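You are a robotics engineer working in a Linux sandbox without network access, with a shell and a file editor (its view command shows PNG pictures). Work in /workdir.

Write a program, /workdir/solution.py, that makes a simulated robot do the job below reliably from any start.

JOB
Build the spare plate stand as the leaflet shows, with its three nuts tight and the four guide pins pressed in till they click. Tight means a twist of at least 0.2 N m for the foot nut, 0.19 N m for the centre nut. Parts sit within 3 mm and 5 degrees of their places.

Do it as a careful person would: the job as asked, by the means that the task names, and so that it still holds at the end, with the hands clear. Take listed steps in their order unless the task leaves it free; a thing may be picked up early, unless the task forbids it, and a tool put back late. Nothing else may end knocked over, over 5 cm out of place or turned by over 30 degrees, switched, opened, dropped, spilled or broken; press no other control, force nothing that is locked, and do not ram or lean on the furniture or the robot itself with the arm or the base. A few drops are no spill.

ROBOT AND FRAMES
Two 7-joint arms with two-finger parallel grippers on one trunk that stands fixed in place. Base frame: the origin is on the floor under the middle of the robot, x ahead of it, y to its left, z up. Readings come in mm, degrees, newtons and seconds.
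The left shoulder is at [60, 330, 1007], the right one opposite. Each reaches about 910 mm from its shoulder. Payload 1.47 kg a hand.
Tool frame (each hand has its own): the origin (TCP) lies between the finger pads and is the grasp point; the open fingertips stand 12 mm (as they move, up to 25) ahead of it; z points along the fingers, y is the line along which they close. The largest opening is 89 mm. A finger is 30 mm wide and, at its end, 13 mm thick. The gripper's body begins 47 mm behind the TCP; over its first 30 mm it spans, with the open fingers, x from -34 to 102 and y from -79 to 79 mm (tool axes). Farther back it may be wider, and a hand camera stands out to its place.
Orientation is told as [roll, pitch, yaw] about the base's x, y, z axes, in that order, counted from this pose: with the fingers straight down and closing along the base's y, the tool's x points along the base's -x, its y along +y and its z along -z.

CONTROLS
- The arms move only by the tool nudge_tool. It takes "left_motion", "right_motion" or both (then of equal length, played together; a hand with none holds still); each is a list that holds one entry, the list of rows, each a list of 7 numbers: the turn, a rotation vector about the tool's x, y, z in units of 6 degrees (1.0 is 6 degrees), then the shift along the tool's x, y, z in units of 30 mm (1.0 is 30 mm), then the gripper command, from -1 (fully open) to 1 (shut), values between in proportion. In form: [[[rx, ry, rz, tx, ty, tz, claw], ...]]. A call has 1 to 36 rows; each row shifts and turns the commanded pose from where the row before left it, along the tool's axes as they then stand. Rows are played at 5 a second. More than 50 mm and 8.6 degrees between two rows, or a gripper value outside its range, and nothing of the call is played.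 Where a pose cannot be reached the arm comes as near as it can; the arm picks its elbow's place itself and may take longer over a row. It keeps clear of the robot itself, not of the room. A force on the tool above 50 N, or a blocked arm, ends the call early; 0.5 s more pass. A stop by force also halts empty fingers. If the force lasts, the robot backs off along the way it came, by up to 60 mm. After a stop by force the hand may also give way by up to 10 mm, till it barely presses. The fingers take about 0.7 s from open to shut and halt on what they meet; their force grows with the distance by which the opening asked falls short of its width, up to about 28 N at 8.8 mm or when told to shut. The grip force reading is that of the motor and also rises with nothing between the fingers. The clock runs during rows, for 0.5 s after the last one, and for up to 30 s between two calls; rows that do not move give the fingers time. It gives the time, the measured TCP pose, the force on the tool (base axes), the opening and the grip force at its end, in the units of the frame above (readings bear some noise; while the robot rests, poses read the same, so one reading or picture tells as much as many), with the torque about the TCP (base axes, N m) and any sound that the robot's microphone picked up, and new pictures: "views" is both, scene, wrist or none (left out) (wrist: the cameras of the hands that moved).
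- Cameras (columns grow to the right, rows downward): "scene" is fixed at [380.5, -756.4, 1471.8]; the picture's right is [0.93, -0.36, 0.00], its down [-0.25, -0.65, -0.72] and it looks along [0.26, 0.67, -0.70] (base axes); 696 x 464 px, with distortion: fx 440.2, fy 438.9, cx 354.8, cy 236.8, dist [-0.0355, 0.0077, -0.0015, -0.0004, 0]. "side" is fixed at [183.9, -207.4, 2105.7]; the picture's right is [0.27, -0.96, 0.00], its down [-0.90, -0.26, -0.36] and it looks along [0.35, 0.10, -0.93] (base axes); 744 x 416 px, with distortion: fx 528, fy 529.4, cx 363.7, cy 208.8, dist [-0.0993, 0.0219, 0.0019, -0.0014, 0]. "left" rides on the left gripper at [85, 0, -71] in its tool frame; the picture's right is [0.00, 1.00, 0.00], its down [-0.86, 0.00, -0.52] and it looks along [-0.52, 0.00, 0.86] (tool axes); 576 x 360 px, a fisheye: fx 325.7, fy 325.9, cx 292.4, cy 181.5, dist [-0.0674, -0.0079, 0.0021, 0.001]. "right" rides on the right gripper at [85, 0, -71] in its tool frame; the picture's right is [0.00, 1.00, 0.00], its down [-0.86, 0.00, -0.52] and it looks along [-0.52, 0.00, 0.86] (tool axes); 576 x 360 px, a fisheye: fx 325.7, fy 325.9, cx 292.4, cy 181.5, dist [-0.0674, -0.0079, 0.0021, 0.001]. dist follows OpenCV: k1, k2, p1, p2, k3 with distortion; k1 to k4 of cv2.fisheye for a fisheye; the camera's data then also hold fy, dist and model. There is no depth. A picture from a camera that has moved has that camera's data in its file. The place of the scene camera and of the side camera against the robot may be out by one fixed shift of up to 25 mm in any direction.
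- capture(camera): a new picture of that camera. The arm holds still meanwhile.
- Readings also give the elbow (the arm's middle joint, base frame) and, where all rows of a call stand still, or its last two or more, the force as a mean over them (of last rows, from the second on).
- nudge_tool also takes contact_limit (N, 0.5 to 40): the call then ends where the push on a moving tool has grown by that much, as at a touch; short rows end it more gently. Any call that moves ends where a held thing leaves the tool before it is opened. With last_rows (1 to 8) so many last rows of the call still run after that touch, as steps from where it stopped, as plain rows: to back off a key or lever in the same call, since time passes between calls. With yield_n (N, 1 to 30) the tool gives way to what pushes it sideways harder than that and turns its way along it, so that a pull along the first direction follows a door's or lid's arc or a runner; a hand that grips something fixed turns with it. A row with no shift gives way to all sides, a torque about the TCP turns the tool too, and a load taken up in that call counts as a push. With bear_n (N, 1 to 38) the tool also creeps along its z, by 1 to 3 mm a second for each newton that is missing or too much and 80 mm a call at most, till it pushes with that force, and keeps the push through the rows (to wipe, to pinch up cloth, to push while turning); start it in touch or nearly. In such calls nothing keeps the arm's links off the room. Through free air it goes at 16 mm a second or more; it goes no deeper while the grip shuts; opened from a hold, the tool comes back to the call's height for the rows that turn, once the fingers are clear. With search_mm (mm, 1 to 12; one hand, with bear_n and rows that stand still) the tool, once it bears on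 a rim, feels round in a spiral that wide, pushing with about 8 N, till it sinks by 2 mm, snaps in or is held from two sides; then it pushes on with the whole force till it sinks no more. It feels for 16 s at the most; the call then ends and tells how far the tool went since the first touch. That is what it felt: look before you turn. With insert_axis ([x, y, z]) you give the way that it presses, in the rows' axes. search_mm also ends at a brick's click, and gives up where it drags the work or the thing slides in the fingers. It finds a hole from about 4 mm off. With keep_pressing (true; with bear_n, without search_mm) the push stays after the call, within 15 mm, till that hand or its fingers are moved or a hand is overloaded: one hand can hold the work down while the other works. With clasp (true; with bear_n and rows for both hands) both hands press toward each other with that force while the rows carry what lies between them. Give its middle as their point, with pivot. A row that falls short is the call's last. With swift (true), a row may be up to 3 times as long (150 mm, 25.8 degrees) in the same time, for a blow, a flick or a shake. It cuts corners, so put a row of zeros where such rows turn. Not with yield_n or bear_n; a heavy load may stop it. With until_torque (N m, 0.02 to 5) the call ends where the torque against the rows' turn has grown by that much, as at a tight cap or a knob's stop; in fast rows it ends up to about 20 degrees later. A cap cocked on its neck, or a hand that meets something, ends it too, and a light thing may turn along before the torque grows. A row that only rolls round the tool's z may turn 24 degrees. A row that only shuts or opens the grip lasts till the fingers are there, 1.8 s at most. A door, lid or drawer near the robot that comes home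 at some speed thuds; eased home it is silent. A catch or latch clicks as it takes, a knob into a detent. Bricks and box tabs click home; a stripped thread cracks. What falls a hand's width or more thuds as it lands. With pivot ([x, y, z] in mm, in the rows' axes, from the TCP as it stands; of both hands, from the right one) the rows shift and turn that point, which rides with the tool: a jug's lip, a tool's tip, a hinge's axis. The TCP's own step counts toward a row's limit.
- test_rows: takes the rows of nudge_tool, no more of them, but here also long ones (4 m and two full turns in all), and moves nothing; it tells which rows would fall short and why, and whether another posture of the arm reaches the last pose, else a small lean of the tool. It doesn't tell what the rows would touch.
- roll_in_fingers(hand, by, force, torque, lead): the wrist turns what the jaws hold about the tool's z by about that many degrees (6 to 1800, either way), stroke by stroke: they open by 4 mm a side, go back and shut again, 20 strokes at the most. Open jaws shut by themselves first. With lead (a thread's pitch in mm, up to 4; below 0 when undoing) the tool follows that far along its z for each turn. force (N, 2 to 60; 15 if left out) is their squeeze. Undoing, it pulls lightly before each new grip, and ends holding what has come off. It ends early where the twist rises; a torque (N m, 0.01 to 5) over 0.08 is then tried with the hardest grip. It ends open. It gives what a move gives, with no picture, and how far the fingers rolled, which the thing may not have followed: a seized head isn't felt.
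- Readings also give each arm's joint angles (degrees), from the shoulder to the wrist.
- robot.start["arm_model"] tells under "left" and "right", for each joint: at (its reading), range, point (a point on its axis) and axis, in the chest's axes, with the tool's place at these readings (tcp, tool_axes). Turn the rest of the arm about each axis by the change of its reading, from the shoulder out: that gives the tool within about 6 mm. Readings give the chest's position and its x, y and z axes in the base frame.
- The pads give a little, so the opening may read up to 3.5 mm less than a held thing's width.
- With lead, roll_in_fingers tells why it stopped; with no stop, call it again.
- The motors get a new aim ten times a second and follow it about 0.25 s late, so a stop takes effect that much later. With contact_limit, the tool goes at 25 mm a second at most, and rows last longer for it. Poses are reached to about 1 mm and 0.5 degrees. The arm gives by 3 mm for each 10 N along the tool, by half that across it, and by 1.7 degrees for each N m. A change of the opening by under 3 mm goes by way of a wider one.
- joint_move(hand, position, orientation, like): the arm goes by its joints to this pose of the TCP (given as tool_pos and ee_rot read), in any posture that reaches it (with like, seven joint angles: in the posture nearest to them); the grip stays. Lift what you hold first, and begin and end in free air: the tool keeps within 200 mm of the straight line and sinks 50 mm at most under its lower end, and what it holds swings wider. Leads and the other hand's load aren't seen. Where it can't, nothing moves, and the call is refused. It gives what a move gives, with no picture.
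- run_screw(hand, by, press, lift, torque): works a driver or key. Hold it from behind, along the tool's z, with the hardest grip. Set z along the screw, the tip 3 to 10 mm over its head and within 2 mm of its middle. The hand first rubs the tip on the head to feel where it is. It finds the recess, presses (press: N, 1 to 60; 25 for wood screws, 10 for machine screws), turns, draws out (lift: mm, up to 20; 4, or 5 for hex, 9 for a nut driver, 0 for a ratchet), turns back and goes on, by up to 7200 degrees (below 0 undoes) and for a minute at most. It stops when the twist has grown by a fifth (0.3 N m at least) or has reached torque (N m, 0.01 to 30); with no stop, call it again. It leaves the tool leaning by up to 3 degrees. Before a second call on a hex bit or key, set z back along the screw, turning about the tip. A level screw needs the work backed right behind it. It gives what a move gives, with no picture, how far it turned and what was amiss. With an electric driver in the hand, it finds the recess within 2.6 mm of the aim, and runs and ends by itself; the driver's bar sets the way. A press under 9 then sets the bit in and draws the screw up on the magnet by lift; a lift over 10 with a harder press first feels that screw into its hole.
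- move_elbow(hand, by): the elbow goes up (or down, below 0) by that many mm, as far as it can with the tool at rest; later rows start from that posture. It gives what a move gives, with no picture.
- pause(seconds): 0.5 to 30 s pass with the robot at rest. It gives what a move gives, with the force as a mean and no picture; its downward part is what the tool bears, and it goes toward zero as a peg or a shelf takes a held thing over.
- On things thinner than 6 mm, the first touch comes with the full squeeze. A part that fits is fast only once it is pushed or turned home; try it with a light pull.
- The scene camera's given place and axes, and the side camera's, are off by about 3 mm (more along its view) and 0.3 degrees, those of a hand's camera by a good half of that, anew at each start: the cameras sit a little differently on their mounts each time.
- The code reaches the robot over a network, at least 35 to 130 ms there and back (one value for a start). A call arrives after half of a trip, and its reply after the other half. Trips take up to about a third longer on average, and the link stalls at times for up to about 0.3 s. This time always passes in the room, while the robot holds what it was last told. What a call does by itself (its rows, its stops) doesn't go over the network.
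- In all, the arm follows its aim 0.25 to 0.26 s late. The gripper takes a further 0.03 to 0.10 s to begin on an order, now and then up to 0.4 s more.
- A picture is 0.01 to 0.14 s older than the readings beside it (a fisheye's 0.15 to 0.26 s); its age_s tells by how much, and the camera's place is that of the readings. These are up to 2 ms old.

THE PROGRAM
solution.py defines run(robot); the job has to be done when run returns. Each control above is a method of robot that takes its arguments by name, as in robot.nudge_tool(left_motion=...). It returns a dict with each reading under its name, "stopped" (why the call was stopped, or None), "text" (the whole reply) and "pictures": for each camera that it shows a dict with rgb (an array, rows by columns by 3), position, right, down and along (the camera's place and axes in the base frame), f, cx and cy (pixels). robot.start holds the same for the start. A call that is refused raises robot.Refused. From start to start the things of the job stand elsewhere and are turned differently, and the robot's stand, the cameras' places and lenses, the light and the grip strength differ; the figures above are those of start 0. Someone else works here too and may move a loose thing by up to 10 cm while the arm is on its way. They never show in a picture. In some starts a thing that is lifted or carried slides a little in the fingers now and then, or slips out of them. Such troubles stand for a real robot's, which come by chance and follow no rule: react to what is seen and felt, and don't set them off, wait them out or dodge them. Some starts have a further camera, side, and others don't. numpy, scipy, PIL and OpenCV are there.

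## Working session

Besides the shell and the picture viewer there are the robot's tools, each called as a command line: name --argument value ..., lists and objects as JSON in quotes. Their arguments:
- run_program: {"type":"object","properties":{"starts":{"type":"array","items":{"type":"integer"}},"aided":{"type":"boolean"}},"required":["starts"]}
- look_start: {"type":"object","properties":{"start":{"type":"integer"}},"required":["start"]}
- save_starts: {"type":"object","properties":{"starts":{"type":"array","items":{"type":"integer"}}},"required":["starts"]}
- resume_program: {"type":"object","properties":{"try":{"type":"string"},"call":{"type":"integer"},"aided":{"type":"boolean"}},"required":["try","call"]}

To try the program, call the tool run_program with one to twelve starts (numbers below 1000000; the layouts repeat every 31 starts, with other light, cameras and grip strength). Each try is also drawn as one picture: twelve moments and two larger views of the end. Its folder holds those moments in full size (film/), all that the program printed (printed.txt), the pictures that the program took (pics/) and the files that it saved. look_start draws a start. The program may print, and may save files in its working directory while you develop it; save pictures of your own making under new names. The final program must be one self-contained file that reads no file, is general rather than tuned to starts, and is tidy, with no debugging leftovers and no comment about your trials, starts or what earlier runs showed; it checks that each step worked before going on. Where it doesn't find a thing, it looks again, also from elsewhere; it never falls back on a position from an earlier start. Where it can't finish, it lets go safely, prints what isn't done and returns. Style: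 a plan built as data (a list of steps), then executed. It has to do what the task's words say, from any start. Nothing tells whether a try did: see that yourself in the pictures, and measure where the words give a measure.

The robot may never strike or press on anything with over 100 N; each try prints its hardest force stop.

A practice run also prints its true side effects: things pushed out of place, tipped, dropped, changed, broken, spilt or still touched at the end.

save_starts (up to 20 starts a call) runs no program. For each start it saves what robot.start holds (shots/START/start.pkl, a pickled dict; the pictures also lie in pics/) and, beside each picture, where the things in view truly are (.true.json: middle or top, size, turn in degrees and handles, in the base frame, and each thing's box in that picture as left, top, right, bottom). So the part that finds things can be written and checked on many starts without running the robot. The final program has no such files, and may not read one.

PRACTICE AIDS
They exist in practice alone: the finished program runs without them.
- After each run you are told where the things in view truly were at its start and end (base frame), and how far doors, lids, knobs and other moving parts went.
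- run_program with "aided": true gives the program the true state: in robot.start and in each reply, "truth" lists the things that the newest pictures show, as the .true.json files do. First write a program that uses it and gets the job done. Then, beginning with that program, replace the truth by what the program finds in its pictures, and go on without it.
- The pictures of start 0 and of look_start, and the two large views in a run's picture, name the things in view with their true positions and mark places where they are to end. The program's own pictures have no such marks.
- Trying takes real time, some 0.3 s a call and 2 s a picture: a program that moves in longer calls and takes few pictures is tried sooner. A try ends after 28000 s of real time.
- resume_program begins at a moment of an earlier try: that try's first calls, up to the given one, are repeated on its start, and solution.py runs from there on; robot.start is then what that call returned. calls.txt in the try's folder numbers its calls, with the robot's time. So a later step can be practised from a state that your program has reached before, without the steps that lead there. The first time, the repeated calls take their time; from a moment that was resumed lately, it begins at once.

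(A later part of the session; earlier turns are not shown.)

```bash
cd /workdir; wc -l dev/src/*; cat dev/src/a_geometry.py dev/src/b_parts.py
```

```text
  197 dev/src/a_geometry.py
   64 dev/src/b_parts.py
  214 dev/src/c_vision.py
  193 dev/src/d_arm.py
   88 dev/src/e_bench.py
  215 dev/src/f_planner.py
  349 dev/src/g_job.py
 1320 total
"""Builds the spare plate stand from the leaflet.

The hand cameras find the parts and keep a model of the table up to date, a
planner picks a hand, a grasp and a clear path for each part, and the steps of
PLAN are carried out in order, each checked before the next one begins.
Lengths are in mm, angles in degrees, poses are 4 x 4 matrices in the base frame.
"""
import itertools
import math
from dataclasses import dataclass, field, replace

import cv2
import numpy as np
from numpy.linalg import inv, norm
from scipy.spatial.transform import Rotation

HANDS = ("left", "right")
TABLE = 740.0


class Trouble(Exception):
    """Something did not go as planned."""


# ---------------------------------------------------------------- geometry

def frame(place=(0, 0, 0), yaw=0.0, pitch=0.0, roll=0.0):
    (cy, sy), (cp, sp), (cr, sr) = ((math.cos(a), math.sin(a)) for a in map(math.radians, (yaw, pitch, roll)))
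    return np.array([[cy * cp, cy * sp * sr - sy * cr, cy * sp * cr + sy * sr, place[0]],
                     [sy * cp, sy * sp * sr + cy * cr, sy * sp * cr - cy * sr, place[1]],
                     [-sp, cp * sr, cp * cr, place[2]],
                     [0.0, 0.0, 0.0, 1.0]])


def twist(amounts):
    """The small motion given by three shifts and three turns about x, y and z."""
    return frame(amounts[:3], *amounts[:2:-1])


def apply(pose, points):
    return np.asarray(points, float) @ pose[:3, :3].T + pose[:3, 3]


def shifted(pose, by):
    return frame(by) @ pose


def raised(pose, by):
    return shifted(pose, (0, 0, by))


def turned(pose, centre, angle):
    """The pose after a turn about the vertical through a point."""
    return frame(centre, angle) @ frame(-np.asarray(centre)) @ pose


def heading(vector):
    return math.degrees(math.atan2(vector[1], vector[0]))


def wrap(angle):
    return (angle + 180) % 360 - 180


def turn_between(a, b):
    return math.degrees(math.acos(np.clip((np.trace(a[:3, :3].T @ b[:3, :3]) - 1) / 2, -1, 1)))


class Solids:
    """A union of boxes and cylinders, each with its own frame and half sizes."""

    def __init__(self, poses=(), halves=(), rounds=()):
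        self.poses = np.reshape(poses, (-1, 4, 4)).astype(float)
        self.halves = np.reshape(halves, (-1, 3)).astype(float)
        self.rounds = np.array(rounds, bool)

    def __add__(self, other):
        return Solids(np.concatenate([self.poses, other.poses]), np.concatenate([self.halves, other.halves]),
                      np.concatenate([self.rounds, other.rounds]))

    def __iter__(self):
        return (Solids(*one) for one in zip(self.poses, self.halves, self.rounds[:, None]))

    def at(self, pose):
        return Solids(pose @ self.poses, self.halves, self.rounds)

    def grown(self, by):
        return Solids(self.poses, self.halves + by, self.rounds)

    def local(self, points):
        return (np.asarray(points, float)[None] - self.poses[:, None, :3, 3]) @ self.poses[:, :3, :3]

    def distances(self, points):
        """The signed distance of every point from every solid."""
        local = self.local(points)
        out = np.abs(local) - self.halves[:, None]
        radial = np.hypot(local[self.rounds, :, 0], local[self.rounds, :, 1]) - self.halves[self.rounds, :1]
        out[self.rounds, :, 0], out[self.rounds, :, 1] = radial, -np.inf
        return norm(np.maximum(out, 0), axis=2) + np.minimum(out.max(axis=2), 0)

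    def distance(self, points):
        return self.distances(points).min(axis=0, initial=np.inf)

    def only(self, keep):
        return Solids(self.poses[keep], self.halves[keep], self.rounds[keep])

    def near(self, point, radius):
        return self.only(self.distances([point])[:, 0] < radius)

    def gaps(self, poses, others, rise=0.0):
        """The least room between these solids, set at each pose and swept up by rise, and each of the others."""
        mine = poses[:, None] @ self.poses
        mine[..., 2, 3] += rise / 2
        found = others.distances(mine[..., :3, 3].reshape(-1, 3)).T.reshape(*mine.shape[:2], -1)
        found -= norm(self.halves, axis=1)[:, None] + rise / 2
        pose, own, other = np.nonzero(found < 30)
        a, b = mine[pose, own], others.poses[other]
        axes_a, axes_b = a[:, :3, :3].transpose(0, 2, 1), b[:, :3, :3].transpose(0, 2, 1)
        axes = np.concatenate([axes_a, axes_b, np.cross(axes_a[:, :, None], axes_b[:, None]).reshape(-1, 9, 3) + 1e-9], axis=1)
        axes /= norm(axes, axis=2, keepdims=True)
        room = np.abs(axes @ (b - a)[:, :3, 3:])[..., 0] - np.abs(axes[..., 2]) * rise / 2
        for placed, halves, rounds in ((a, self.halves[own], self.rounds[own]), (b, others.halves[other], others.rounds[other])):
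            x, y, z = (np.abs(axes @ placed[:, :3, :3]) * halves[:, None]).transpose(2, 0, 1)
            room -= np.where(rounds[:, None], np.hypot(x, y), x + y) + z
        found[pose, own, other] = room.max(axis=1, initial=-np.inf)
        return found.min(axis=1)

    def hides(self, eye, points):
        """For each point, whether a solid lies between it and the eye."""
        start = self.local([eye])
        ray = self.local(points) - start + 1e-9
        one, two = (-self.halves[:, None] - start) / ray, (self.halves[:, None] - start) / ray
        enter, leave = np.minimum(one, two), np.maximum(one, two)
        start, ray = start[self.rounds, :, :2], ray[self.rounds, :, :2]
        square = (ray * ray).sum(axis=2)
        middle = -(ray * start).sum(axis=2) / square
        spread = np.sqrt(np.maximum(middle ** 2 - ((start * start).sum(axis=2) - self.halves[self.rounds, :1] ** 2) / square, 0))
        enter[self.rounds, :, 0], leave[self.rounds, :, 0] = middle - spread, middle + spread
        enter, leave = enter.max(axis=2), leave.min(axis=2)
        return ((enter < leave) & (enter < 1) & (leave > 0)).any(axis=0)

    def skin(self, step):
        """Points spread over the surface."""
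        found = [np.zeros((0, 3))]
        for pose, half, is_round in zip(self.poses, self.halves, self.rounds):
            grid = np.stack(np.meshgrid(*(np.linspace(-1, 1, int(2 * h / step) + 2) for h in half)), -1).reshape(-1, 3)
            grid = grid[np.abs(grid).max(axis=1) == 1]
            if is_round:
                grid[:, :2] *= (np.abs(grid[:, :2]).max(axis=1) / (norm(grid[:, :2], axis=1) + 1e-9))[:, None]
            found.append(apply(pose, grid * half))
        return np.concatenate(found)

    def rims(self, step):
        """Points along all edges, as rows of: place, normal of one face, normal of the other."""
        found = [np.zeros((0, 3, 3))]
        for pose, half, is_round in zip(self.poses, self.halves, self.rounds):
            axes, rows = np.eye(3), []
            if is_round:
                for angle in np.linspace(0, math.tau, max(12, int(math.tau * half[0] / step)), endpoint=False):
                    out = np.array([math.cos(angle), math.sin(angle), 0])
                    rows += [(half * (out + end), out, end) for end in (axes[2], -axes[2])]
            else:
                for axis, one, two in itertools.product(range(3), (1, -1), (1, -1)):
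                    count = max(1, int(2 * half[axis] / step))
                    normals = one * axes[axis - 1], two * axes[axis - 2]
                    rows += [(half * (sum(normals) + along * axes[axis]), *normals)
                             for along in (2 * np.arange(count) + 1) / count - 1]
            rows = np.array(rows) @ pose[:3, :3].T
            rows[:, 0] += pose[:3, 3]
            found.append(rows)
        return np.concatenate(found)


def block(xs, ys, zs):
    low, high = np.sort(np.array([xs, ys, zs], float), axis=1).T
    return Solids(frame((low + high) / 2), (high - low) / 2, [False])


def slab(length, width, zs, places=((0, 0),)):
    return union(block((x - length / 2, x + length / 2), (y - width / 2, y + width / 2), zs) for x, y in places)


def rod(diameter, zs, places=((0, 0),)):
    boxes = slab(diameter, diameter, zs, places)
    return Solids(boxes.poses, boxes.halves, ~boxes.rounds)


def union(solids):
    return sum(solids, Solids())


def pair(x):
    return [(x, 0), (-x, 0)]


def corners(x, y):
    return [(x, y), (x, -y), (-x, y), (-x, -y)]


# ---------------------------------------------------------------- the things on the table

@dataclass(eq=False)
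class Kind:
    """A type of thing. Its frame lies in the middle of its underside, with x along its length."""
    name: str
    colours: tuple
    solids: Solids
    holes: Solids = field(default_factory=Solids)
    is_round: bool = False
    count: int = 1
    bevel: float = 0.0
    faint: Solids = field(default_factory=Solids)

    def __post_init__(self):
        self.skin = self.solids.skin(6)
        self.height = self.skin[:, 2].max()
        self.radius = norm(self.skin[:, :2], axis=1).max()
        step = np.clip(self.radius / 20, 1.5, 8)
        rims = self.solids.rims(step)
        filled = sum(self.solids.distance(rims[:, 0] + 0.2 * (a * rims[:, 1] + b * rims[:, 2])) < 0
                     for a, b in corners(1, 1))
        rims[:, 0] -= self.bevel * (rims[:, 1] + rims[:, 2])
        mouths = self.holes.rims(step)
        mouths = mouths[self.solids.distance(mouths[:, 0] + 0.2 * mouths[:, 2]) > 0]
        self.edges = np.concatenate([rims[filled == 1], mouths])


BASE = Kind("base", ("dark",), slab(230, 130, (0, 13)) + rod(6, (13, 34), pair(78)), bevel=0.3)
COLUMN = Kind("column", ("metal",), slab(190, 56, (0, 6)) + slab(80, 42, (6, 136)),
              rod(8.5, (0, 6), pair(78)) + slab(74, 36, (3, 136)))
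SLIDE = Kind("slide", ("dark",), slab(73, 35, (0, 55)) + slab(81, 43, (55, 68))
             + rod(6, (68, 91)) + rod(6, (68, 76), pair(28)), faint=slab(80, 40, (-1, 3)))
CARRIER = Kind("carrier", ("metal",), slab(94, 48, (0, 10)) + slab(30, 120, (0, 10), pair(62))
               + rod(5, (10, 17), corners(54, 31.5)), rod(8.5, (0, 10), [(0, 0)] + pair(28)) + rod(9.5, (0, 10), corners(62, 50)))
RAIL = Kind("rail", ("blue",), slab(122, 18, (0, 16)), count=2)
FOOT_NUT = Kind("foot nut", ("orange", "wood"), rod(25.3, (0, 16)) + rod(27.4, (1, 15)), rod(7.2, (0, 16)) + rod(10.6, (0, 16)),
                is_round=True, count=2, faint=rod(30, (14, 15.5)) + rod(30, (-1, 0.5)))
CENTRE_NUT = Kind("centre nut", ("metal", "wood"), rod(23.2, (0, 13)) + rod(25.6, (1, 12)), rod(7.2, (0, 13)) + rod(10.6, (0, 13)),
                  is_round=True, faint=rod(30, (11, 12.5)) + rod(30, (-1, 0.5)))
PIN = Kind("guide pin", ("red",), rod(7, (0, 8)) + rod(14, (8, 29)) + rod(6.5, (29, 39)), is_round=True, count=4,
           faint=rod(16, (28.5, 38.5)) + rod(16, (-1, 2)))
HOLDER = Kind("parts holder", ("dark",), slab(84, 84, (0, 17)))
REST = Kind("wooden rest", ("wood", "orange"), slab(102, 10, (0, 12)) + slab(10, 76, (0, 12), pair(56)))
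LEAFLET = Kind("leaflet", ("metal", "dark", "blue", "red", "orange", "wood"), slab(420, 193, (0, 2)))
LEAFLET_BOARD = Kind("leaflet's board", (), slab(420, 2, (0, 328)).at(frame((0, -96, 0), roll=-36)))
PARTS = (COLUMN, CARRIER, SLIDE, RAIL, FOOT_NUT, PIN, CENTRE_NUT)


@dataclass(eq=False)
class Thing:
    kind: Kind
    pose: np.ndarray
    loose: bool = True

    @property
    def place(self):
        return self.pose[:3, 3]

    @property
    def solids(self):
        return self.kind.solids.at(self.pose)
```

```bash
cd /workdir; cat dev/src/c_vision.py dev/src/d_arm.py
```

```text
# ---------------------------------------------------------------- pictures

# Log colour against the table's: red over green, blue over green, brightness.
PALETTE = (("table", 0.0, 0.0, -0.1), ("table", 0.02, 0.0, -0.7), ("metal", 0.23, 0.06, 0.1), ("dark", 0.2, 0.13, -0.65),
           ("blue", -0.2, 0.5, -0.3), ("red", 1.2, -0.1, -0.9), ("orange", 0.62, -0.8, 0.0), ("wood", 0.47, -0.25, 0.0))
UNKNOWN = len(PALETTE)


class View:
    """One picture of a hand camera, with the solids of the hand that may stand in its way."""

    def __init__(self, picture, fingers, mount, offset=0.0):
        axes = np.array([picture["right"], picture["down"], picture["along"]], float).T
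        self.given = frame(np.add(picture["position"], offset))
        self.given[:3, :3] = Rotation.from_matrix(axes).as_matrix()
        self.focal, self.middle = np.array([picture["f"], picture["fy"]]), np.array([picture["cx"], picture["cy"]])
        self.lens = np.append(np.array(picture["dist"])[::-1], 1)
        self.fingers, self.mount = fingers, mount
        self.image = np.sqrt(np.asarray(picture["rgb"], np.float32) + 4)
        self.size = np.array(self.image.shape[1::-1])
        self.labels = self.classify(picture["rgb"])
        self.labels[~self.holds(np.indices(self.size).T, 0)] = UNKNOWN
        self.blank(self.labels, fingers)

    @property
    def pose(self):
        return self.given @ self.mount

    @staticmethod
    def classify(rgb):
        red, green, blue = cv2.split(np.log(cv2.GaussianBlur(np.asarray(rgb, np.float32), (0, 0), 0.7) + 4))
        colour = np.stack([red - green, blue - green, green], -1)
        table = (np.abs(colour[..., 0] + 0.22) < 0.11) & (np.abs(colour[..., 1] + 0.14) < 0.12) & (green > 4)
        colour -= np.median(colour[table], axis=0) if table.sum() > 500 else (-0.2, -0.14, 4.9)
        return np.argmin([norm((colour - entry[1:]) * (1, 1, 0.25), axis=-1) for entry in PALETTE], axis=0).astype(np.uint8)

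    def project(self, points):
        pose = self.pose
        seen = (points - pose[:3, 3]) @ pose[:3, :3]
        radius = np.hypot(seen[..., 0], seen[..., 1]) + 1e-9
        angle = np.minimum(np.arctan2(radius, seen[..., 2]), 1.4)
        return seen[..., :2] * (angle * np.polyval(self.lens, angle ** 2) / radius)[..., None] * self.focal + self.middle

    def holds(self, pixels, border=4):
        return ((pixels > border) & (pixels < self.size - 1 - border)).all(axis=-1) & (norm(pixels - self.middle, axis=-1) < 310)

    def blank(self, labels, solids):
        """Marks the pixels that these solids cover as unknown."""
        covered = np.zeros_like(labels)
        for solid in solids:
            cv2.fillConvexPoly(covered, cv2.convexHull(np.round(self.project(solid.rims(15)[:, 0])).astype(np.int32)), 1)
        labels[cv2.dilate(covered, np.ones((5, 5), np.uint8)) > 0] = UNKNOWN

    def sample(self, pixels):
        return cv2.remap(self.image, pixels.astype(np.float32), None, cv2.INTER_CUBIC, borderMode=cv2.BORDER_REPLICATE)

    def find_edges(self, pixels, normals, reach):
        """For each pixel, the offset along its normal to the nearest clear edge, and that edge's contrast."""
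        offsets = np.arange(-reach - 1.5, reach + 1.6, 0.5)
        line = pixels[:, None] + offsets[:, None] * normals[:, None]
        sideways = normals[:, None, ::-1] * (1, -1)
        profile = sum(self.sample(line + side * sideways) for side in (-1, 0, 1)) / 3
        slope = norm(profile[:, 4:] - profile[:, :-4], axis=2)
        before, here, after = slope[:, :-2], slope[:, 1:-1], slope[:, 2:]
        peaks = np.where((here >= before) & (here > after), here, 0)
        best = np.argmax(np.minimum(peaks, 2.5) * np.exp(-(offsets[3:-3] / reach) ** 2), axis=1)
        before, here, after, contrast = (a[np.arange(len(best)), best] for a in (before, here, after, peaks))
        return offsets[3:-3][best] + np.clip(0.25 * (after - before) / (2 * here - before - after + 1e-6), -0.5, 0.5), contrast


def outline(kind, pose, view, others):
    """The points of a thing's edges that a view shows, and their directions, in the thing's frame."""
    eye = apply(inv(pose), view.pose[:3, 3])
    places, one, two = kind.edges.transpose(1, 0, 2)
    rows = [(places, np.cross(one, two), one + two)]
    for solid in kind.solids:
        centre, (radius, _, half) = solid.poses[0, :3, 3], solid.halves[0]
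        distance = norm((eye - centre)[:2])
        if solid.rounds[0] and distance > 2 * radius:
            for side in (1, -1):
                out = frame(yaw=heading(eye - centre) + side * math.degrees(math.acos(radius / distance)))[:3, 0]
                line = centre + radius * out + np.arange(1 - half, half, 2)[:, None] * (0, 0, 1)
                rows.append((line, np.tile((0, 0, 1), (len(line), 1)), np.tile(out, (len(line), 1))))
    places, directions, outward = (np.concatenate(column) for column in zip(*rows))
    keep = view.holds(view.project(apply(pose, places))) & (kind.faint.distance(places) > 0)
    keep &= ~(kind.solids.at(pose) + others + view.fingers).hides(view.pose[:3, 3], apply(pose, places + (0.3 + kind.bevel) * outward))
    return places[keep], directions[keep]


def align(kind, views, others, place, freedom, reaches):
    """Finds the amounts for which the thing's edges, set out by place(amounts), meet those in the views.

    Returns the amounts and the share of the expected edge points that the views confirm.
    """
    freedom = np.array(freedom, float)
    amounts, support = np.zeros(len(freedom)), 0.0
    for reach in reaches:
        pose, sightings = place(amounts), []
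        for view in views:
            points, directions = outline(kind, pose, view, others)
            if len(points):
                pixels = view.project(apply(pose, points))
                normals = (view.project(apply(pose, points + directions)) - pixels)[:, ::-1] * (1, -1)
                normals /= norm(normals, axis=1, keepdims=True) + 1e-9
                offsets, contrast = view.find_edges(pixels, normals, reach)
                sightings.append((view, points, normals, (pixels * normals).sum(axis=1) + offsets, contrast))
        if sum(len(s[1]) for s in sightings) < 12:
            return amounts, 0.0
        contrast = np.concatenate([s[4] for s in sightings])

        def errors(trial):
            pose = place(trial)
            return np.concatenate([(view.project(apply(pose, points)) * normals).sum(axis=1) - edge
                                   for view, points, normals, edge, _ in sightings])

        error = errors(amounts)
        slopes = np.array([(errors(amounts + step) - error) * 100 for step in np.diag(freedom) / 100]).T
        change = np.zeros(len(freedom))
        for _ in range(6):
            weight = np.clip(contrast - 0.2, 0, 1) / (1 + ((error + slopes @ change) / (0.3 * reach)) ** 2)
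            change = -np.linalg.solve(slopes.T @ (weight[:, None] * slopes) + 4 * np.eye(len(freedom)),
                                      slopes.T @ (weight * error) + 4 * amounts / (freedom + 1e-9))
        amounts = amounts + change * freedom
        support = np.mean((np.abs(error + slopes @ change) < 1.2) & (contrast > 0.35))
    return amounts, support


def refine(kind, pose, views, others, freedom, reaches=(8, 5, 3, 2, 2), pivot=None):
    """Fits a thing's pose to the views. Freedom is how far it may shift and turn in the pivot's frame."""
    pivot = frame(pose[:3, 3], heading(pose[:3, 0])) if pivot is None else pivot
    inside = inv(pivot) @ pose

    def place(amounts):
        return pivot @ twist(amounts) @ inside

    amounts, support = align(kind, views, others, place, freedom, reaches)
    return place(amounts), support


def calibrate(pose, views, others):
    """Finds how a camera really sits on its hand from its views of the base. Returns that and the base's pose."""
    def place(amounts):
        for view in views:
            view.mount = twist(amounts[3:])
        return pose @ frame((amounts[0], amounts[1], 0), amounts[2])

    amounts, support = align(BASE, views, others, place, (10, 10, 3, 2, 2, 2, 0.2, 0.2, 0.2), (6, 4, 3, 2, 2))
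    return twist(amounts[3:]), place(amounts), support


class Chart:
    """What the views show over a region of the table, on level planes, with known things left out."""
    CELL = 2.0

    def __init__(self, views, xs, ys):
        self.views, self.labels = views, [view.labels.copy() for view in views]
        xs, ys = (low + self.CELL * np.arange(4 * int((high - low) / self.CELL / 4)) for low, high in (xs, ys))
        self.grid = np.stack(np.meshgrid(xs, ys, [0.0]), -1)[:, :, 0]
        self.pixels = {}

    def leave_out(self, solids):
        for view, labels in zip(self.views, self.labels):
            view.blank(labels, solids)

    def level(self, height):
        """The label that each view gives to each cell of a plane."""
        if height not in self.pixels:
            sparse = cv2.resize(self.grid, None, fx=0.25, fy=0.25) + (0, 0, TABLE + height)
            self.pixels[height] = [cv2.resize(view.project(sparse).astype(np.float32), None, fx=4, fy=4) for view in self.views]
        return np.array([cv2.remap(labels, pixels, None, cv2.INTER_NEAREST, borderValue=UNKNOWN)
                         for labels, pixels in zip(self.labels, self.pixels[height])])

    def share(self, height, colours):
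        """For each cell, the share of the views with one of the colours there, and whether any view shows it."""
        labels = self.level(height)
        known = (labels != UNKNOWN).sum(axis=0)
        wanted = np.array([entry[0] in colours for entry in PALETTE] + [False])[labels].sum(axis=0)
        return (wanted / np.maximum(known, 1)).astype(np.float32), known > 0

    def candidates(self, kind, posture, count=4):
        """The poses at which a thing lying in this posture best matches the colours, best first."""
        skin, solids, holes = apply(posture, kind.skin), kind.solids.at(posture), kind.holes.at(posture)
        half = int(norm(skin[:, :2], axis=1).max() / self.CELL) + 7
        cells = np.stack(np.meshgrid(*2 * [np.arange(-half, half + 1) * self.CELL], [0.0]), -1).reshape(-1, 3)
        tops = np.zeros(len(cells))
        for height in np.arange(2, skin[:, 2].max() + 1, 2):
            tops[solids.distance(cells + (0, 0, height - 1)) < 0] = height
        filled = (holes.distance(cells + np.outer(tops - 1, (0, 0, 1))) > 0).reshape(2 * half + 1, -1)
        tops, layers = tops.reshape(filled.shape), []
        for height in np.unique(tops[tops > 0]):
            face, above = np.uint8(tops == height), np.uint8(tops >= height)
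            if face.sum() > 0.12 * (tops > 0).sum():
                own, known = self.share(height, kind.colours)
                table = np.minimum(2 * self.share(height, ("table",))[0], 1)
                ring = cv2.dilate(face, np.ones((9, 9))) > cv2.dilate(above, np.ones((3, 3)))
                layers += [(face * filled, np.where(known, own, 0.45), 1.0), (ring, np.where(known, table, 0.5), 0.7)]
        level = abs(posture[2, 2]) > 0.9
        yaws = [0.0] if kind.is_round and level else np.arange(0, 180 if level else 360, min(12, 200 / half))
        best, best_yaw = np.zeros(self.grid.shape[:2], np.float32), np.zeros(self.grid.shape[:2])
        for yaw in yaws:
            turn, score = cv2.getRotationMatrix2D((half, half), -float(yaw), 1), 0
            for mask, values, weight in layers:
                mask = cv2.warpAffine(mask.astype(np.float32), turn, mask.shape)
                score = score + weight * cv2.filter2D(values, -1, mask / mask.sum(), borderType=cv2.BORDER_CONSTANT)
            score = score / sum(layer[2] for layer in layers)
            best_yaw[score > best], best = yaw, np.maximum(best, score)
        found = []
        for _ in range(count):
            cell = np.unravel_index(best.argmax(), best.shape)
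            found.append((best[cell], frame(self.grid[cell] + (0, 0, TABLE), best_yaw[cell]) @ posture))
            best[norm(self.grid - self.grid[cell], axis=-1) < max(0.6 * half * self.CELL, 14)] = 0
        return found


# ---------------------------------------------------------------- the arms

FINGERS_DOWN = np.diag([-1.0, 1.0, -1.0, 1.0])
OPEN = 89.0
CAMERA, CAMERA_AXIS = np.array([85.0, 0.0, -71.0]), np.array([-0.515, 0.0, 0.857])
PALM = (block((-32, 32), (-53, 53), (-47, -150)) + block((-9, 9), (-86, 86), (-45, -90)) + block((-58, -32), (-18, 18), (-78, -117))
        + block((70, 110), (-16, 16), (-62, -99)) + block((32, 80), (-10, 10), (-85, -135)) + rod(84, (-150, -290))).grown(3)
UPPER_ARM, FOREARM, ELBOW_BENDS, WRIST_BACK, WRIST_OFFSET, LINK_RADIUS = 297.7, 351.2, (10.16, 12.75), 247.0, 76.0, 55.0
FULL_STRETCH = 640.0


def tool(place, yaw=0.0, pitch=0.0, roll=0.0):
    return frame(place, yaw, pitch, roll) @ FINGERS_DOWN


def tool_angles(pose):
    """Yaw, pitch and roll of a tool pose."""
    return Rotation.from_matrix((pose @ FINGERS_DOWN)[:3, :3]).as_euler("ZYX", degrees=True)


def fingertip(opening):
    """How far the fingertips stand ahead of the TCP."""
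    return float(np.interp(opening, (0, 13, 26, 45, 67, 89), (24.3, 25.3, 25.0, 23.5, 19.5, 12.5)))


def fingers(opening):
    tip, inner = fingertip(opening), opening / 2
    return union(block((-half, half), (side * inner, side * (inner + thick)), zs) for side in (1, -1)
                 for half, thick, zs in ((15, 13, (tip, tip - 34)), (15, 21, (tip - 34, tip - 46)), (13, 32, (tip - 46, -50))))


def camera_pose(target, distance, yaw=180.0, pitch=31.0):
    """The tool pose at which its camera looks at a target from a distance; straight down unless told otherwise."""
    return tool(target, yaw, pitch) @ frame(-CAMERA - distance * CAMERA_AXIS)


def side_of(hand):
    return 1 if hand == "left" else -1


def shoulder(hand):
    return np.array([60.0, 330.0 * side_of(hand), 1007.0])


def outward(hand, place):
    """The tool's yaw at which the last joint is in the middle of its range."""
    return 180 + heading(place - shoulder(hand))


class Posture:
    """How an arm stands, elbow up, for each of a list of tool poses."""

    def __init__(self, hand, poses):
        poses = np.reshape(poses, (-1, 4, 4))
        across, along = poses[:, :3, 0], poses[:, :3, 2]
        hub = poses[:, :3, 3] - WRIST_BACK * along - shoulder(hand)
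        forearm = np.column_stack([hub[:, :2], -0.5 * norm(hub[:, :2], axis=1)])

        def dot(a, b):
            return (a * b).sum(axis=1)

        def square_to_tool(vector):
            return vector - dot(vector, along)[:, None] * along

        def pointing(rise):
            return np.column_stack([np.cos(rise) * np.cos(bearing), np.cos(rise) * np.sin(bearing), np.sin(rise)])

        ahead = square_to_tool(hub * (1, 1, 0))
        ahead /= norm(ahead, axis=1, keepdims=True)
        for _ in range(8):
            offset = square_to_tool(forearm)
            offset += np.maximum(0.3 - dot(offset, ahead), 0)[:, None] * ahead
            offset /= norm(offset, axis=1, keepdims=True)
            wrist = hub - WRIST_OFFSET * offset
            self.stretch = norm(wrist, axis=1)
            span = np.clip(self.stretch, 60, UPPER_ARM + FOREARM - 0.01)
            bearing, rise = np.arctan2(wrist[:, 1], wrist[:, 0]), np.arcsin(wrist[:, 2] / self.stretch)
            upper = np.arccos((UPPER_ARM ** 2 + span ** 2 - FOREARM ** 2) / (2 * UPPER_ARM * span))
            lower = np.arccos((FOREARM ** 2 + span ** 2 - UPPER_ARM ** 2) / (2 * FOREARM * span))
            forearm = pointing(rise - lower - math.radians(ELBOW_BENDS[1]))
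        level, hinge, sign = np.cross((0, 0, 1), pointing(0 * rise)), np.cross(offset, along), -side_of(hand)
        self.joints = np.degrees(np.column_stack([
            sign * bearing, np.pi / 2 - rise - upper, 0 * rise, upper + lower,
            sign * np.arctan2(dot(np.cross(level, hinge), forearm), dot(level, hinge)), np.arctan2(dot(forearm, offset), dot(forearm, along)),
            sign * np.arctan2(dot(np.cross(offset, across), along), dot(offset, across))]))
        self.joints += (0, -ELBOW_BENDS[0], 0, sum(ELBOW_BENDS), 0, 0, 0)
        self.links = shoulder(hand) + wrist[:, None] - np.array([0, 60, 120])[:, None] * forearm[:, None]

    @property
    def strain(self):
        """How near the arm is to its limits: 0 at ease, infinite beyond them."""
        _, _, _, elbow, roll, bend, spin = self.joints.T
        used = np.array([(self.stretch - 600) / (FULL_STRETCH - 600), (elbow - 145) / 20, (np.abs(roll) - 60) / 50,
                         (35 - bend) / 55, (bend - 125) / 25, (np.abs(spin) - 100) / 50]).clip(0)
        return np.where(used.max(axis=0) > 1, np.inf, (used ** 2).sum(axis=0) + np.abs(spin) / 400)


def within_reach(hand, poses):
    """The poses, each drawn toward the shoulder as far as the arm needs."""
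    poses = np.array(poses)
    for _ in range(4):
        inward = (shoulder(hand) - poses[:, :3, 3]) * (1, 1, 0)
        excess = np.maximum(Posture(hand, poses).stretch - FULL_STRETCH + 0.5, 0)
        poses[:, :3, 3] += inward * (1.05 * excess / norm(inward, axis=1))[:, None]
    return list(poses)


def line(hand, start, end, step=40.0, turn=7.5):
    """Poses along the straight way from one pose to another, never winding the wrist through its limit."""
    first, last = tool_angles(start), tool_angles(end)
    for angles, pose in ((first, start), (last, end)):
        middle = outward(hand, pose[:3, 3])
        angles[0] = middle + wrap(angles[0] - middle)
    way = end[:3, 3] - start[:3, 3]
    count = max(1, math.ceil(max(norm(way) / step, norm(last - first) / turn)))
    return [tool(start[:3, 3] + way * t, *(first + (last - first) * t)) for t in np.arange(1, count + 1) / count]


class Arm:
    def __init__(self, robot, hand):
        self.robot, self.hand, self.reply = robot, hand, robot.start
        self.opening, self.mount, self.offset = OPEN, np.eye(4), np.zeros(3)

    def read(self, name):
        return np.array(self.reply[f"{self.hand}_{name}"], float)

    @property
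    def pose(self):
        return tool(self.read("tool_pos") + self.offset, *self.read("ee_rot")[::-1])

    @property
    def width(self):
        return float(self.read("gripper_width"))

    @property
    def force(self):
        return self.read("ft_force")

    def torque_about(self, point):
        """The torque on the tool about the vertical through a point, in N m."""
        return self.read("torque")[2] + np.cross(self.pose[:3, 3] - point, self.force)[2] / 1000

    def play(self, poses, openings=None, **options):
        """Moves through the poses, starting from the measured one. Returns why it was stopped, if it was."""
        openings = openings or [self.opening] * len(poses)
        rows, last = [], self.pose
        lead = line(self.hand, last, poses[0], 45, 8.2)[:-1]
        for pose, opening in zip(lead + list(poses), openings[:1] * len(lead) + openings):
            change, last = inv(last) @ pose, pose
            turn = Rotation.from_matrix(change[:3, :3]).as_rotvec(degrees=True)
            rows.append(np.round([*turn / 6, *change[:3, 3] / 30, np.clip(1 - 2 * opening / OPEN, -1, 1)], 6).tolist())
        for first in range(0, len(rows), 36):
            self.reply = self.robot.nudge_tool(**{f"{self.hand}_motion": [rows[first:first + 36]]}, **options)
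            if self.reply["stopped"]:
                break
        self.opening = openings[-1]
        return self.reply["stopped"]

    def follow(self, poses):
        stopped = self.play(poses)
        if stopped:
            raise Trouble(f"the {self.hand} arm was {stopped}")

    def go(self, pose, step=20.0):
        self.follow(line(self.hand, self.pose, pose, step))

    def feel(self, pose, limit):
        """Goes straight toward a pose until the tool meets that much resistance. Returns whether it did."""
        return bool(self.play(line(self.hand, self.pose, pose, 15), contact_limit=limit))

    def settle(self, pose, tolerance, point=(0, 0, 0)):
        """Goes to a pose nearby, and again while a point that rides with the tool reads too far off."""
        for _ in range(3):
            if norm((apply(pose, point) - apply(self.pose, point)) * (1, 1, 0.6)) > tolerance or turn_between(pose, self.pose) > 1:
                self.go(pose)

    def grip(self, opening):
        self.play([self.pose], [opening])

    def wait(self, seconds=0.5):
        self.reply = self.robot.pause(seconds=seconds)

    def swing(self, pose):
        """Goes to a pose through free air by the joints, ending with the elbow up."""
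        self.reply = self.robot.joint_move(hand=self.hand, position=pose[:3, 3].tolist(), orientation=tool_angles(pose)[::-1].tolist(),
                                           like=Posture(self.hand, pose).joints[0].tolist())

    def look(self):
        self.wait()
        picture = self.robot.capture(camera=self.hand)["pictures"][self.hand]
        return View(picture, fingers(self.width).grown(1.5).at(self.pose), self.mount, self.offset)
```

```bash
cd /workdir; cat dev/src/e_bench.py dev/src/f_planner.py
```

```text
# ---------------------------------------------------------------- what is where

class Bench:
    """The model of the table and of all things on it."""

    def __init__(self):
        self.things = []
        self.room = block((200, 1500), (-1500, 1500), (TABLE - 100, TABLE))
        self.xs, self.ys = (200.0, 1150.0), (-850.0, 850.0)

    def all(self, kind, loose=None):
        return [thing for thing in self.things if thing.kind is kind and loose in (None, thing.loose)]

    def missing(self, kinds):
        return [kind for kind in kinds if len(self.all(kind)) < kind.count]

    def solids(self, *but):
        return union(thing.solids for thing in self.things if thing not in but)

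    def obstacles(self, *but):
        """The room and all things but those named, the loose ones with a margin round them."""
        return self.room + union(thing.solids.grown(2.0 * (thing.loose and thing.kind is not REST))
                                 for thing in self.things if thing not in but)

    def measure_room(self, views):
        """Finds the table's edges, the wall behind it and the leaflet's sloping board."""
        chart = Chart(views, self.xs, self.ys)
        table = cv2.morphologyEx(np.uint8(chart.share(0, ("table",))[0] > 0.3), cv2.MORPH_OPEN, np.ones((3, 3)))
        _, regions, stats, _ = cv2.connectedComponentsWithStats(table)
        cells = chart.grid[regions == 1 + stats[1:, cv2.CC_STAT_AREA].argmax()]
        self.xs, self.ys = (tuple(np.percentile(cells[:, axis], (0.2, 99.8))) for axis in (0, 1))
        self.room += block((self.xs[1], self.xs[1] + 200), (-1500, 1500), (0, 2000))
        self.discover(views, [LEAFLET], threshold=1.1)
        for leaflet in self.all(LEAFLET):
            facing = leaflet.pose @ frame(yaw=0 if leaflet.pose[0, 1] > 0 else 180)
            self.things.append(Thing(LEAFLET_BOARD, facing, loose=False))

    def discover(self, views, kinds, around=None, threshold=1.42):
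        """Looks in the views for the missing things of these kinds, all over the table or near a point."""
        xs, ys = (self.xs[0] - 30, self.xs[1] + 30), (self.ys[0] - 30, self.ys[1] + 30)
        if around is not None:
            xs, ys = ((max(low, at - 240), min(high, at + 240)) for (low, high), at in zip((xs, ys), around))
        chart = Chart(views, xs, ys)
        chart.leave_out(self.solids())
        for kind in kinds:
            while self.missing([kind]):
                best, best_score = None, threshold
                for match, pose in chart.candidates(kind, frame((0, 0, 8 if kind is CARRIER else 0)), 3):
                    if match + 1 > best_score < 1.7 and match > 0.6:
                        pose, support = self.fit(Thing(kind, pose), views, 8)
                        if match + support > best_score:
                            best, best_score = pose, match + support
                if best is None:
                    break
                self.things.append(Thing(kind, best, loose=kind not in (BASE, LEAFLET)))
                chart.leave_out(kind.solids.at(best))

    def fit(self, thing, views, slack):
        """The pose of a thing on the table that best meets the views, and how well they confirm it."""
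        lean = slack / 2 if thing.kind is CARRIER else 0
        freedom = (slack, slack, lean, lean, lean, 0 if thing.kind.is_round else slack)
        distance = min(norm(view.pose[:3, 3] - thing.place) for view in views)
        first = np.clip(slack * 325 / distance, 4, 14)
        return refine(thing.kind, thing.pose, views, self.solids(thing), freedom, (first, first * 0.6, 3, 2, 2))

    def is_gone(self, thing, view):
        """Whether a view shows bare table where the thing's upper faces should be."""
        points = apply(thing.pose, thing.kind.skin)
        solids = thing.solids
        points = points[(solids.distance(points + (0, 0, 1)) > 0.7) & (solids.distance(points - (0, 0, 1)) <= 0.01)]
        pixels = view.project(points)
        seen = view.holds(pixels, 8) & ~(self.solids() + view.fingers).hides(view.pose[:3, 3], points + (0, 0, 0.5))
        if seen.sum() < max(4, 0.3 * len(points)):
            return False
        columns, rows = np.round(pixels[seen]).astype(int).T
        names = np.array([entry[0] for entry in PALETTE] + [""])[view.labels[rows, columns]]
        return np.mean(names == "table") > 0.55

    def review(self, view):
        """Forgets the loose things that the view shows to have left their places, and looks for them nearby."""
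        gone = [thing for thing in self.things
                if thing.loose and norm(thing.place - view.pose[:3, 3]) < 520 and self.is_gone(thing, view)]
        self.things = [thing for thing in self.things if thing not in gone]
        for thing in gone:
            self.discover([view], [thing.kind], thing.place, threshold=1.5)
        return gone


# ---------------------------------------------------------------- planning

HOVER = 60.0
LEANS = (0, *(sign * lean for lean in (10, 18, 25, 32, 39, 46, 55, 65) for sign in (1, -1)))


@dataclass(eq=False)
class Grip:
    """A way to hold a part: the tool's pose in the part's frame, and the fingers' gap while holding and when open."""
    pose: np.ndarray
    width: float
    opening: float
    cost: float


def grips(width, floors, offsets=(0,), yaw=0, slack=(12, 6), cost=0.0):
    """Grips across one pair of faces, leaning about the line of closing, with the fingers' lowest corner at a floor."""
    found = []
    for (rank, floor), offset, pitch, gap in itertools.product(enumerate(floors), offsets, LEANS, slack):
        lean, side = abs(pitch), 1 if pitch < 0 else -1
        pose = tool((0, 0, 0), 0, pitch)
        corner = np.array([offset - side * 15 * (1 - lean / 45), 0, floor])
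        pose[:3, 3] = corner - pose[:3, :3] @ (15 * side, 0, fingertip(width))
        found.append(Grip(frame(yaw=yaw) @ pose, width, min(width + gap, OPEN),
                          cost + (lean / 25) ** 2 + abs(offset) / 40 + 0.6 * rank + 0.5 * (gap < 10)))
    return found


GRIPS = {
    COLUMN: grips(42, (85, 100)) + grips(80, (104,), yaw=90, slack=(9,), cost=3),
    SLIDE: grips(43, (57,), (0, -15, 15)) + grips(81, (57,), yaw=90, slack=(8,), cost=4),
    CARRIER: grips(48, (2.0, 4.0)),
    RAIL: grips(18, (2.5,), (0, -30, 30, -42, 42)),
    FOOT_NUT: grips(28, (2.5,)),
    CENTRE_NUT: grips(26, (3.0,)),
    PIN: grips(14, (13, 19), (0, -8, 8)),
}
# Grips set askew, whose closing turns a part that lies crosswise at the end of the arm's reach.
SKEW_GRIPS = {kind: [replace(grip, width=OPEN - 2) for yaw in yaws for grip in grips(width, floors, yaw=yaw, slack=(OPEN,))]
              for kind, width, floors, yaws in ((SLIDE, 43, (48, 57), (-22, 22, -32, 32)), (RAIL, 18, (3,), (-30, 30, -45, 45)))}


@dataclass(eq=False)
class Move:
    """One carrying of a part: which hand, how it holds the part, and the part's pose at the end."""
    thing: Thing
    hand: str
    grip: Grip
    held: np.ndarray
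    goal: np.ndarray
    cost: float
    purpose: str = "fit"


def symmetries(kind):
    return np.array([frame(yaw=yaw) for yaw in range(0, 360, 15 if kind.is_round else 180)])


def room_around(hand, poses, riding, solids, rise=0.0):
    """For each tool pose and each solid, the room left by the palm, the forearm and what else rides with the tool."""
    links = Posture(hand, poses).links
    forearm = solids.distances(links.reshape(-1, 3)).T.reshape(*links.shape[:2], -1).min(axis=1) - LINK_RADIUS
    return np.minimum((PALM + riding).gaps(poses, solids, rise), forearm)


def crowding(hand, poses, grip, solids, rise):
    """How tight it is to come down to each pose, close, open and rise again: 0 with room to spare, infinite if impossible."""
    room = room_around(hand, poses, fingers(grip.opening) + fingers(grip.width + 1), solids, rise)
    return np.where(room.min(axis=1) < 0.6, np.inf, 3 * ((1 - room / 5).clip(0) ** 2).sum(axis=1))


class Options:
    """The costs of holding a part with one hand at each of a set of poses, worked out only as far as needed."""

    def __init__(self, hand, choices, poses, solids, rise):
        self.hand, self.choices, self.poses, self.rise = hand, choices, poses, rise
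        self.solids = solids.near(poses[0, :3, 3], 480)
        self.tools = poses[None] @ np.array([grip.pose for grip in choices])[:, None]
        self.strain = np.maximum(*(Posture(hand, raised(self.tools, by)).strain for by in (0, rise))).reshape(len(choices), -1)

    def best(self, index, limit):
        """The cheapest pose for a grip and its cost, which is infinite if there is none under the limit."""
        costs = np.where(self.strain[index] < limit, self.strain[index], np.inf)
        possible = np.isfinite(costs)
        if possible.any():
            costs[possible] += crowding(self.hand, self.tools[index, possible], self.choices[index], self.solids, self.rise)
        return self.poses[costs.argmin()], costs.min()


def plan_carry(bench, thing, goals, rise, limit=30.0):
    """The best way to carry a thing to one of the goals in one go, or None."""
    choices, turns, others, best = GRIPS[thing.kind], symmetries(thing.kind), bench.obstacles(thing), None
    for hand in HANDS:
        picks = Options(hand, choices, thing.pose @ turns, others + thing.solids.grown(-0.5), HOVER)
        puts = Options(hand, choices, np.concatenate([goal @ turns for goal in goals]), others, rise)
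        bounds = np.array([grip.cost for grip in choices]) + picks.strain.min(axis=1) + puts.strain.min(axis=1)
        for index in np.argsort(bounds):
            grip = choices[index]
            if bounds[index] + 2 >= limit:
                break
            end, put_cost = puts.best(index, limit - grip.cost - picks.strain[index].min())
            start, pick_cost = picks.best(index, limit - grip.cost - put_cost)
            if grip.cost + pick_cost + put_cost < limit:
                limit, turn = grip.cost + pick_cost + put_cost, inv(thing.pose) @ start
                best = Move(thing, hand, grip, turn @ grip.pose, end @ inv(turn), limit)
    return best


def free_poses(bench, thing, keep_out):
    """Groups of poses on bare table, those with most room and nearest to both arms first."""
    kind, others = thing.kind, bench.solids(thing) + keep_out
    edge = 30 + kind.radius / 2
    xs, ys = (np.arange(low + edge, high - edge, 20) for low, high in (bench.xs, bench.ys))
    spots = np.stack(np.meshgrid(xs, ys, [TABLE]), -1).reshape(-1, 3)
    room = others.distance(spots + (0, 0, 6)) - kind.radius
    costs = np.max([norm(spots - shoulder(hand), axis=1) for hand in HANDS], axis=0) - 4 * room.clip(max=40)
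    for _ in range(14):
        spot = spots[costs.argmin()]
        costs[norm(spots - spot, axis=1) < 50] = np.inf
        poses = np.array([frame(spot, yaw) for yaw in range(0, 1 if kind.is_round else 180, 30)])
        poses = poses[kind.solids.gaps(poses, others).min(axis=1) > 12]
        if len(poses):
            yield list(poses)


def plan_staging(bench, thing, is_better, keep_out=Solids()):
    """A way to set a thing down elsewhere on the table, at a pose for which is_better holds, or None."""
    start = thing.pose
    for poses in free_poses(bench, thing, keep_out):
        move = plan_carry(bench, thing, poses, HOVER)
        if move:
            thing.pose = move.goal
            good, thing.pose = is_better(), start
            if good:
                return replace(move, purpose="stage")
    return None


def plan_twist(bench, thing):
    """A skew grip that turns a thing where it lies, or None."""
    choices, best = SKEW_GRIPS.get(thing.kind), None
    swept = rod(2 * thing.kind.radius, (1, 10)).gaps(thing.pose[None], bench.solids(thing))
    for hand in HANDS if choices and swept.min() > 0 else ():
        picks = Options(hand, choices, thing.pose @ symmetries(thing.kind), bench.obstacles(thing) + thing.solids, HOVER)
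        for index, grip in enumerate(choices):
            start, cost = picks.best(index, 10)
            if cost + grip.cost < (best.cost if best else np.inf):
                best = Move(thing, hand, grip, inv(thing.pose) @ start @ grip.pose, thing.pose, cost + grip.cost, "twist")
    return best


def plan_move(bench, things, goal, rise):
    """The next move that brings one of the things to the goal or nearer to it, or None."""
    best = None
    for thing in sorted(things, key=lambda thing: norm(thing.place - goal[:3, 3])):
        best = plan_carry(bench, thing, [goal], rise, best.cost - 1 if best else 30) or best
    if best and best.cost < 11:
        return best
    for thing in things:
        limit = best.cost - 3 if best else 30
        move = plan_staging(bench, thing, lambda: plan_carry(bench, thing, [goal], rise, limit))
        if move and move.cost < limit:
            return move
    return best or next(filter(None, (plan_twist(bench, thing) for thing in things)), None)


def plan_strokes(bench, kind, seated, *but):
    """The hand, the grip and the run of yaws with which a nut is best turned down to its seat, or None."""
    best, best_score = None, -np.inf
    solids = bench.obstacles(*but).near(seated[:3, 3], 400)
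    for hand, grip in itertools.product(HANDS, GRIPS[kind]):
        if grip.cost > 3 or grip.opening < grip.width + 10:
            continue
        yaws = outward(hand, seated[:3, 3]) + np.arange(140, -141, -10)
        poses = np.array([frame(seated[:3, 3], yaw) @ grip.pose for yaw in yaws])
        costs = Posture(hand, poses).strain + crowding(hand, poses, grip, solids, 25)
        for first, steps in itertools.product(range(len(yaws)), range(4, 13)):
            run = costs[first:first + steps + 1]
            score = 4 * math.log(steps) - run.max() - grip.cost / 2
            if len(run) > steps and score > best_score:
                best, best_score = (hand, grip, yaws[first], yaws[first + steps]), score
    return best


def paths(hand, start, end):
    """Ways up, across and down: low ones first, then with slanting legs, then bent toward the robot."""
    low = max(start[2, 3], end[2, 3])
    for pull, top, slant in itertools.product((0, 120), np.arange(low, max(low, 1120) + 1, 30), (0, 1)):
        ends = [shifted(pose, (*(-slant * min(top - pose[2, 3], 120) * pose[:2, 2]), top - pose[2, 3])) for pose in (start, end)]
        stops = [start, ends[0], *(shifted(pose, (-pull, 0, 0)) for pose in ends), ends[1], end]
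        yield np.array(within_reach(hand, [start] + [pose for a, b in zip(stops, stops[1:]) if not np.allclose(a, b)
                                                     for pose in line(hand, a, b, 36)]))


def route(hand, start, end, riding, solids):
    """A path that keeps the hand and what it holds well clear of everything."""
    ends = room_around(hand, np.array([start, end]), riding, solids)
    if ends[1].min() < -2:
        raise Trouble("there is no room for the hand")
    best, most = None, -np.inf
    for path in paths(hand, start, end):
        room = room_around(hand, path, riding, solids)
        away = norm(path[:, :3, 3] - path[[0, -1], None, :3, 3], axis=2)
        needed, wanted = (np.minimum(cap, (ends[:, None].clip(max=near) - 1 + gain * away[..., None]).min(axis=0))
                          for cap, near, gain in ((6, 3, 0.02), (28, 8, 0.25)))
        spare = (room - wanted).min()
        if (room >= needed).all() and spare > most + 2:
            best, most = list(path[1:]) or [end], spare
        if most >= -2:
            break
    if best is None:
        raise Trouble("there is no clear path")
    return best
```

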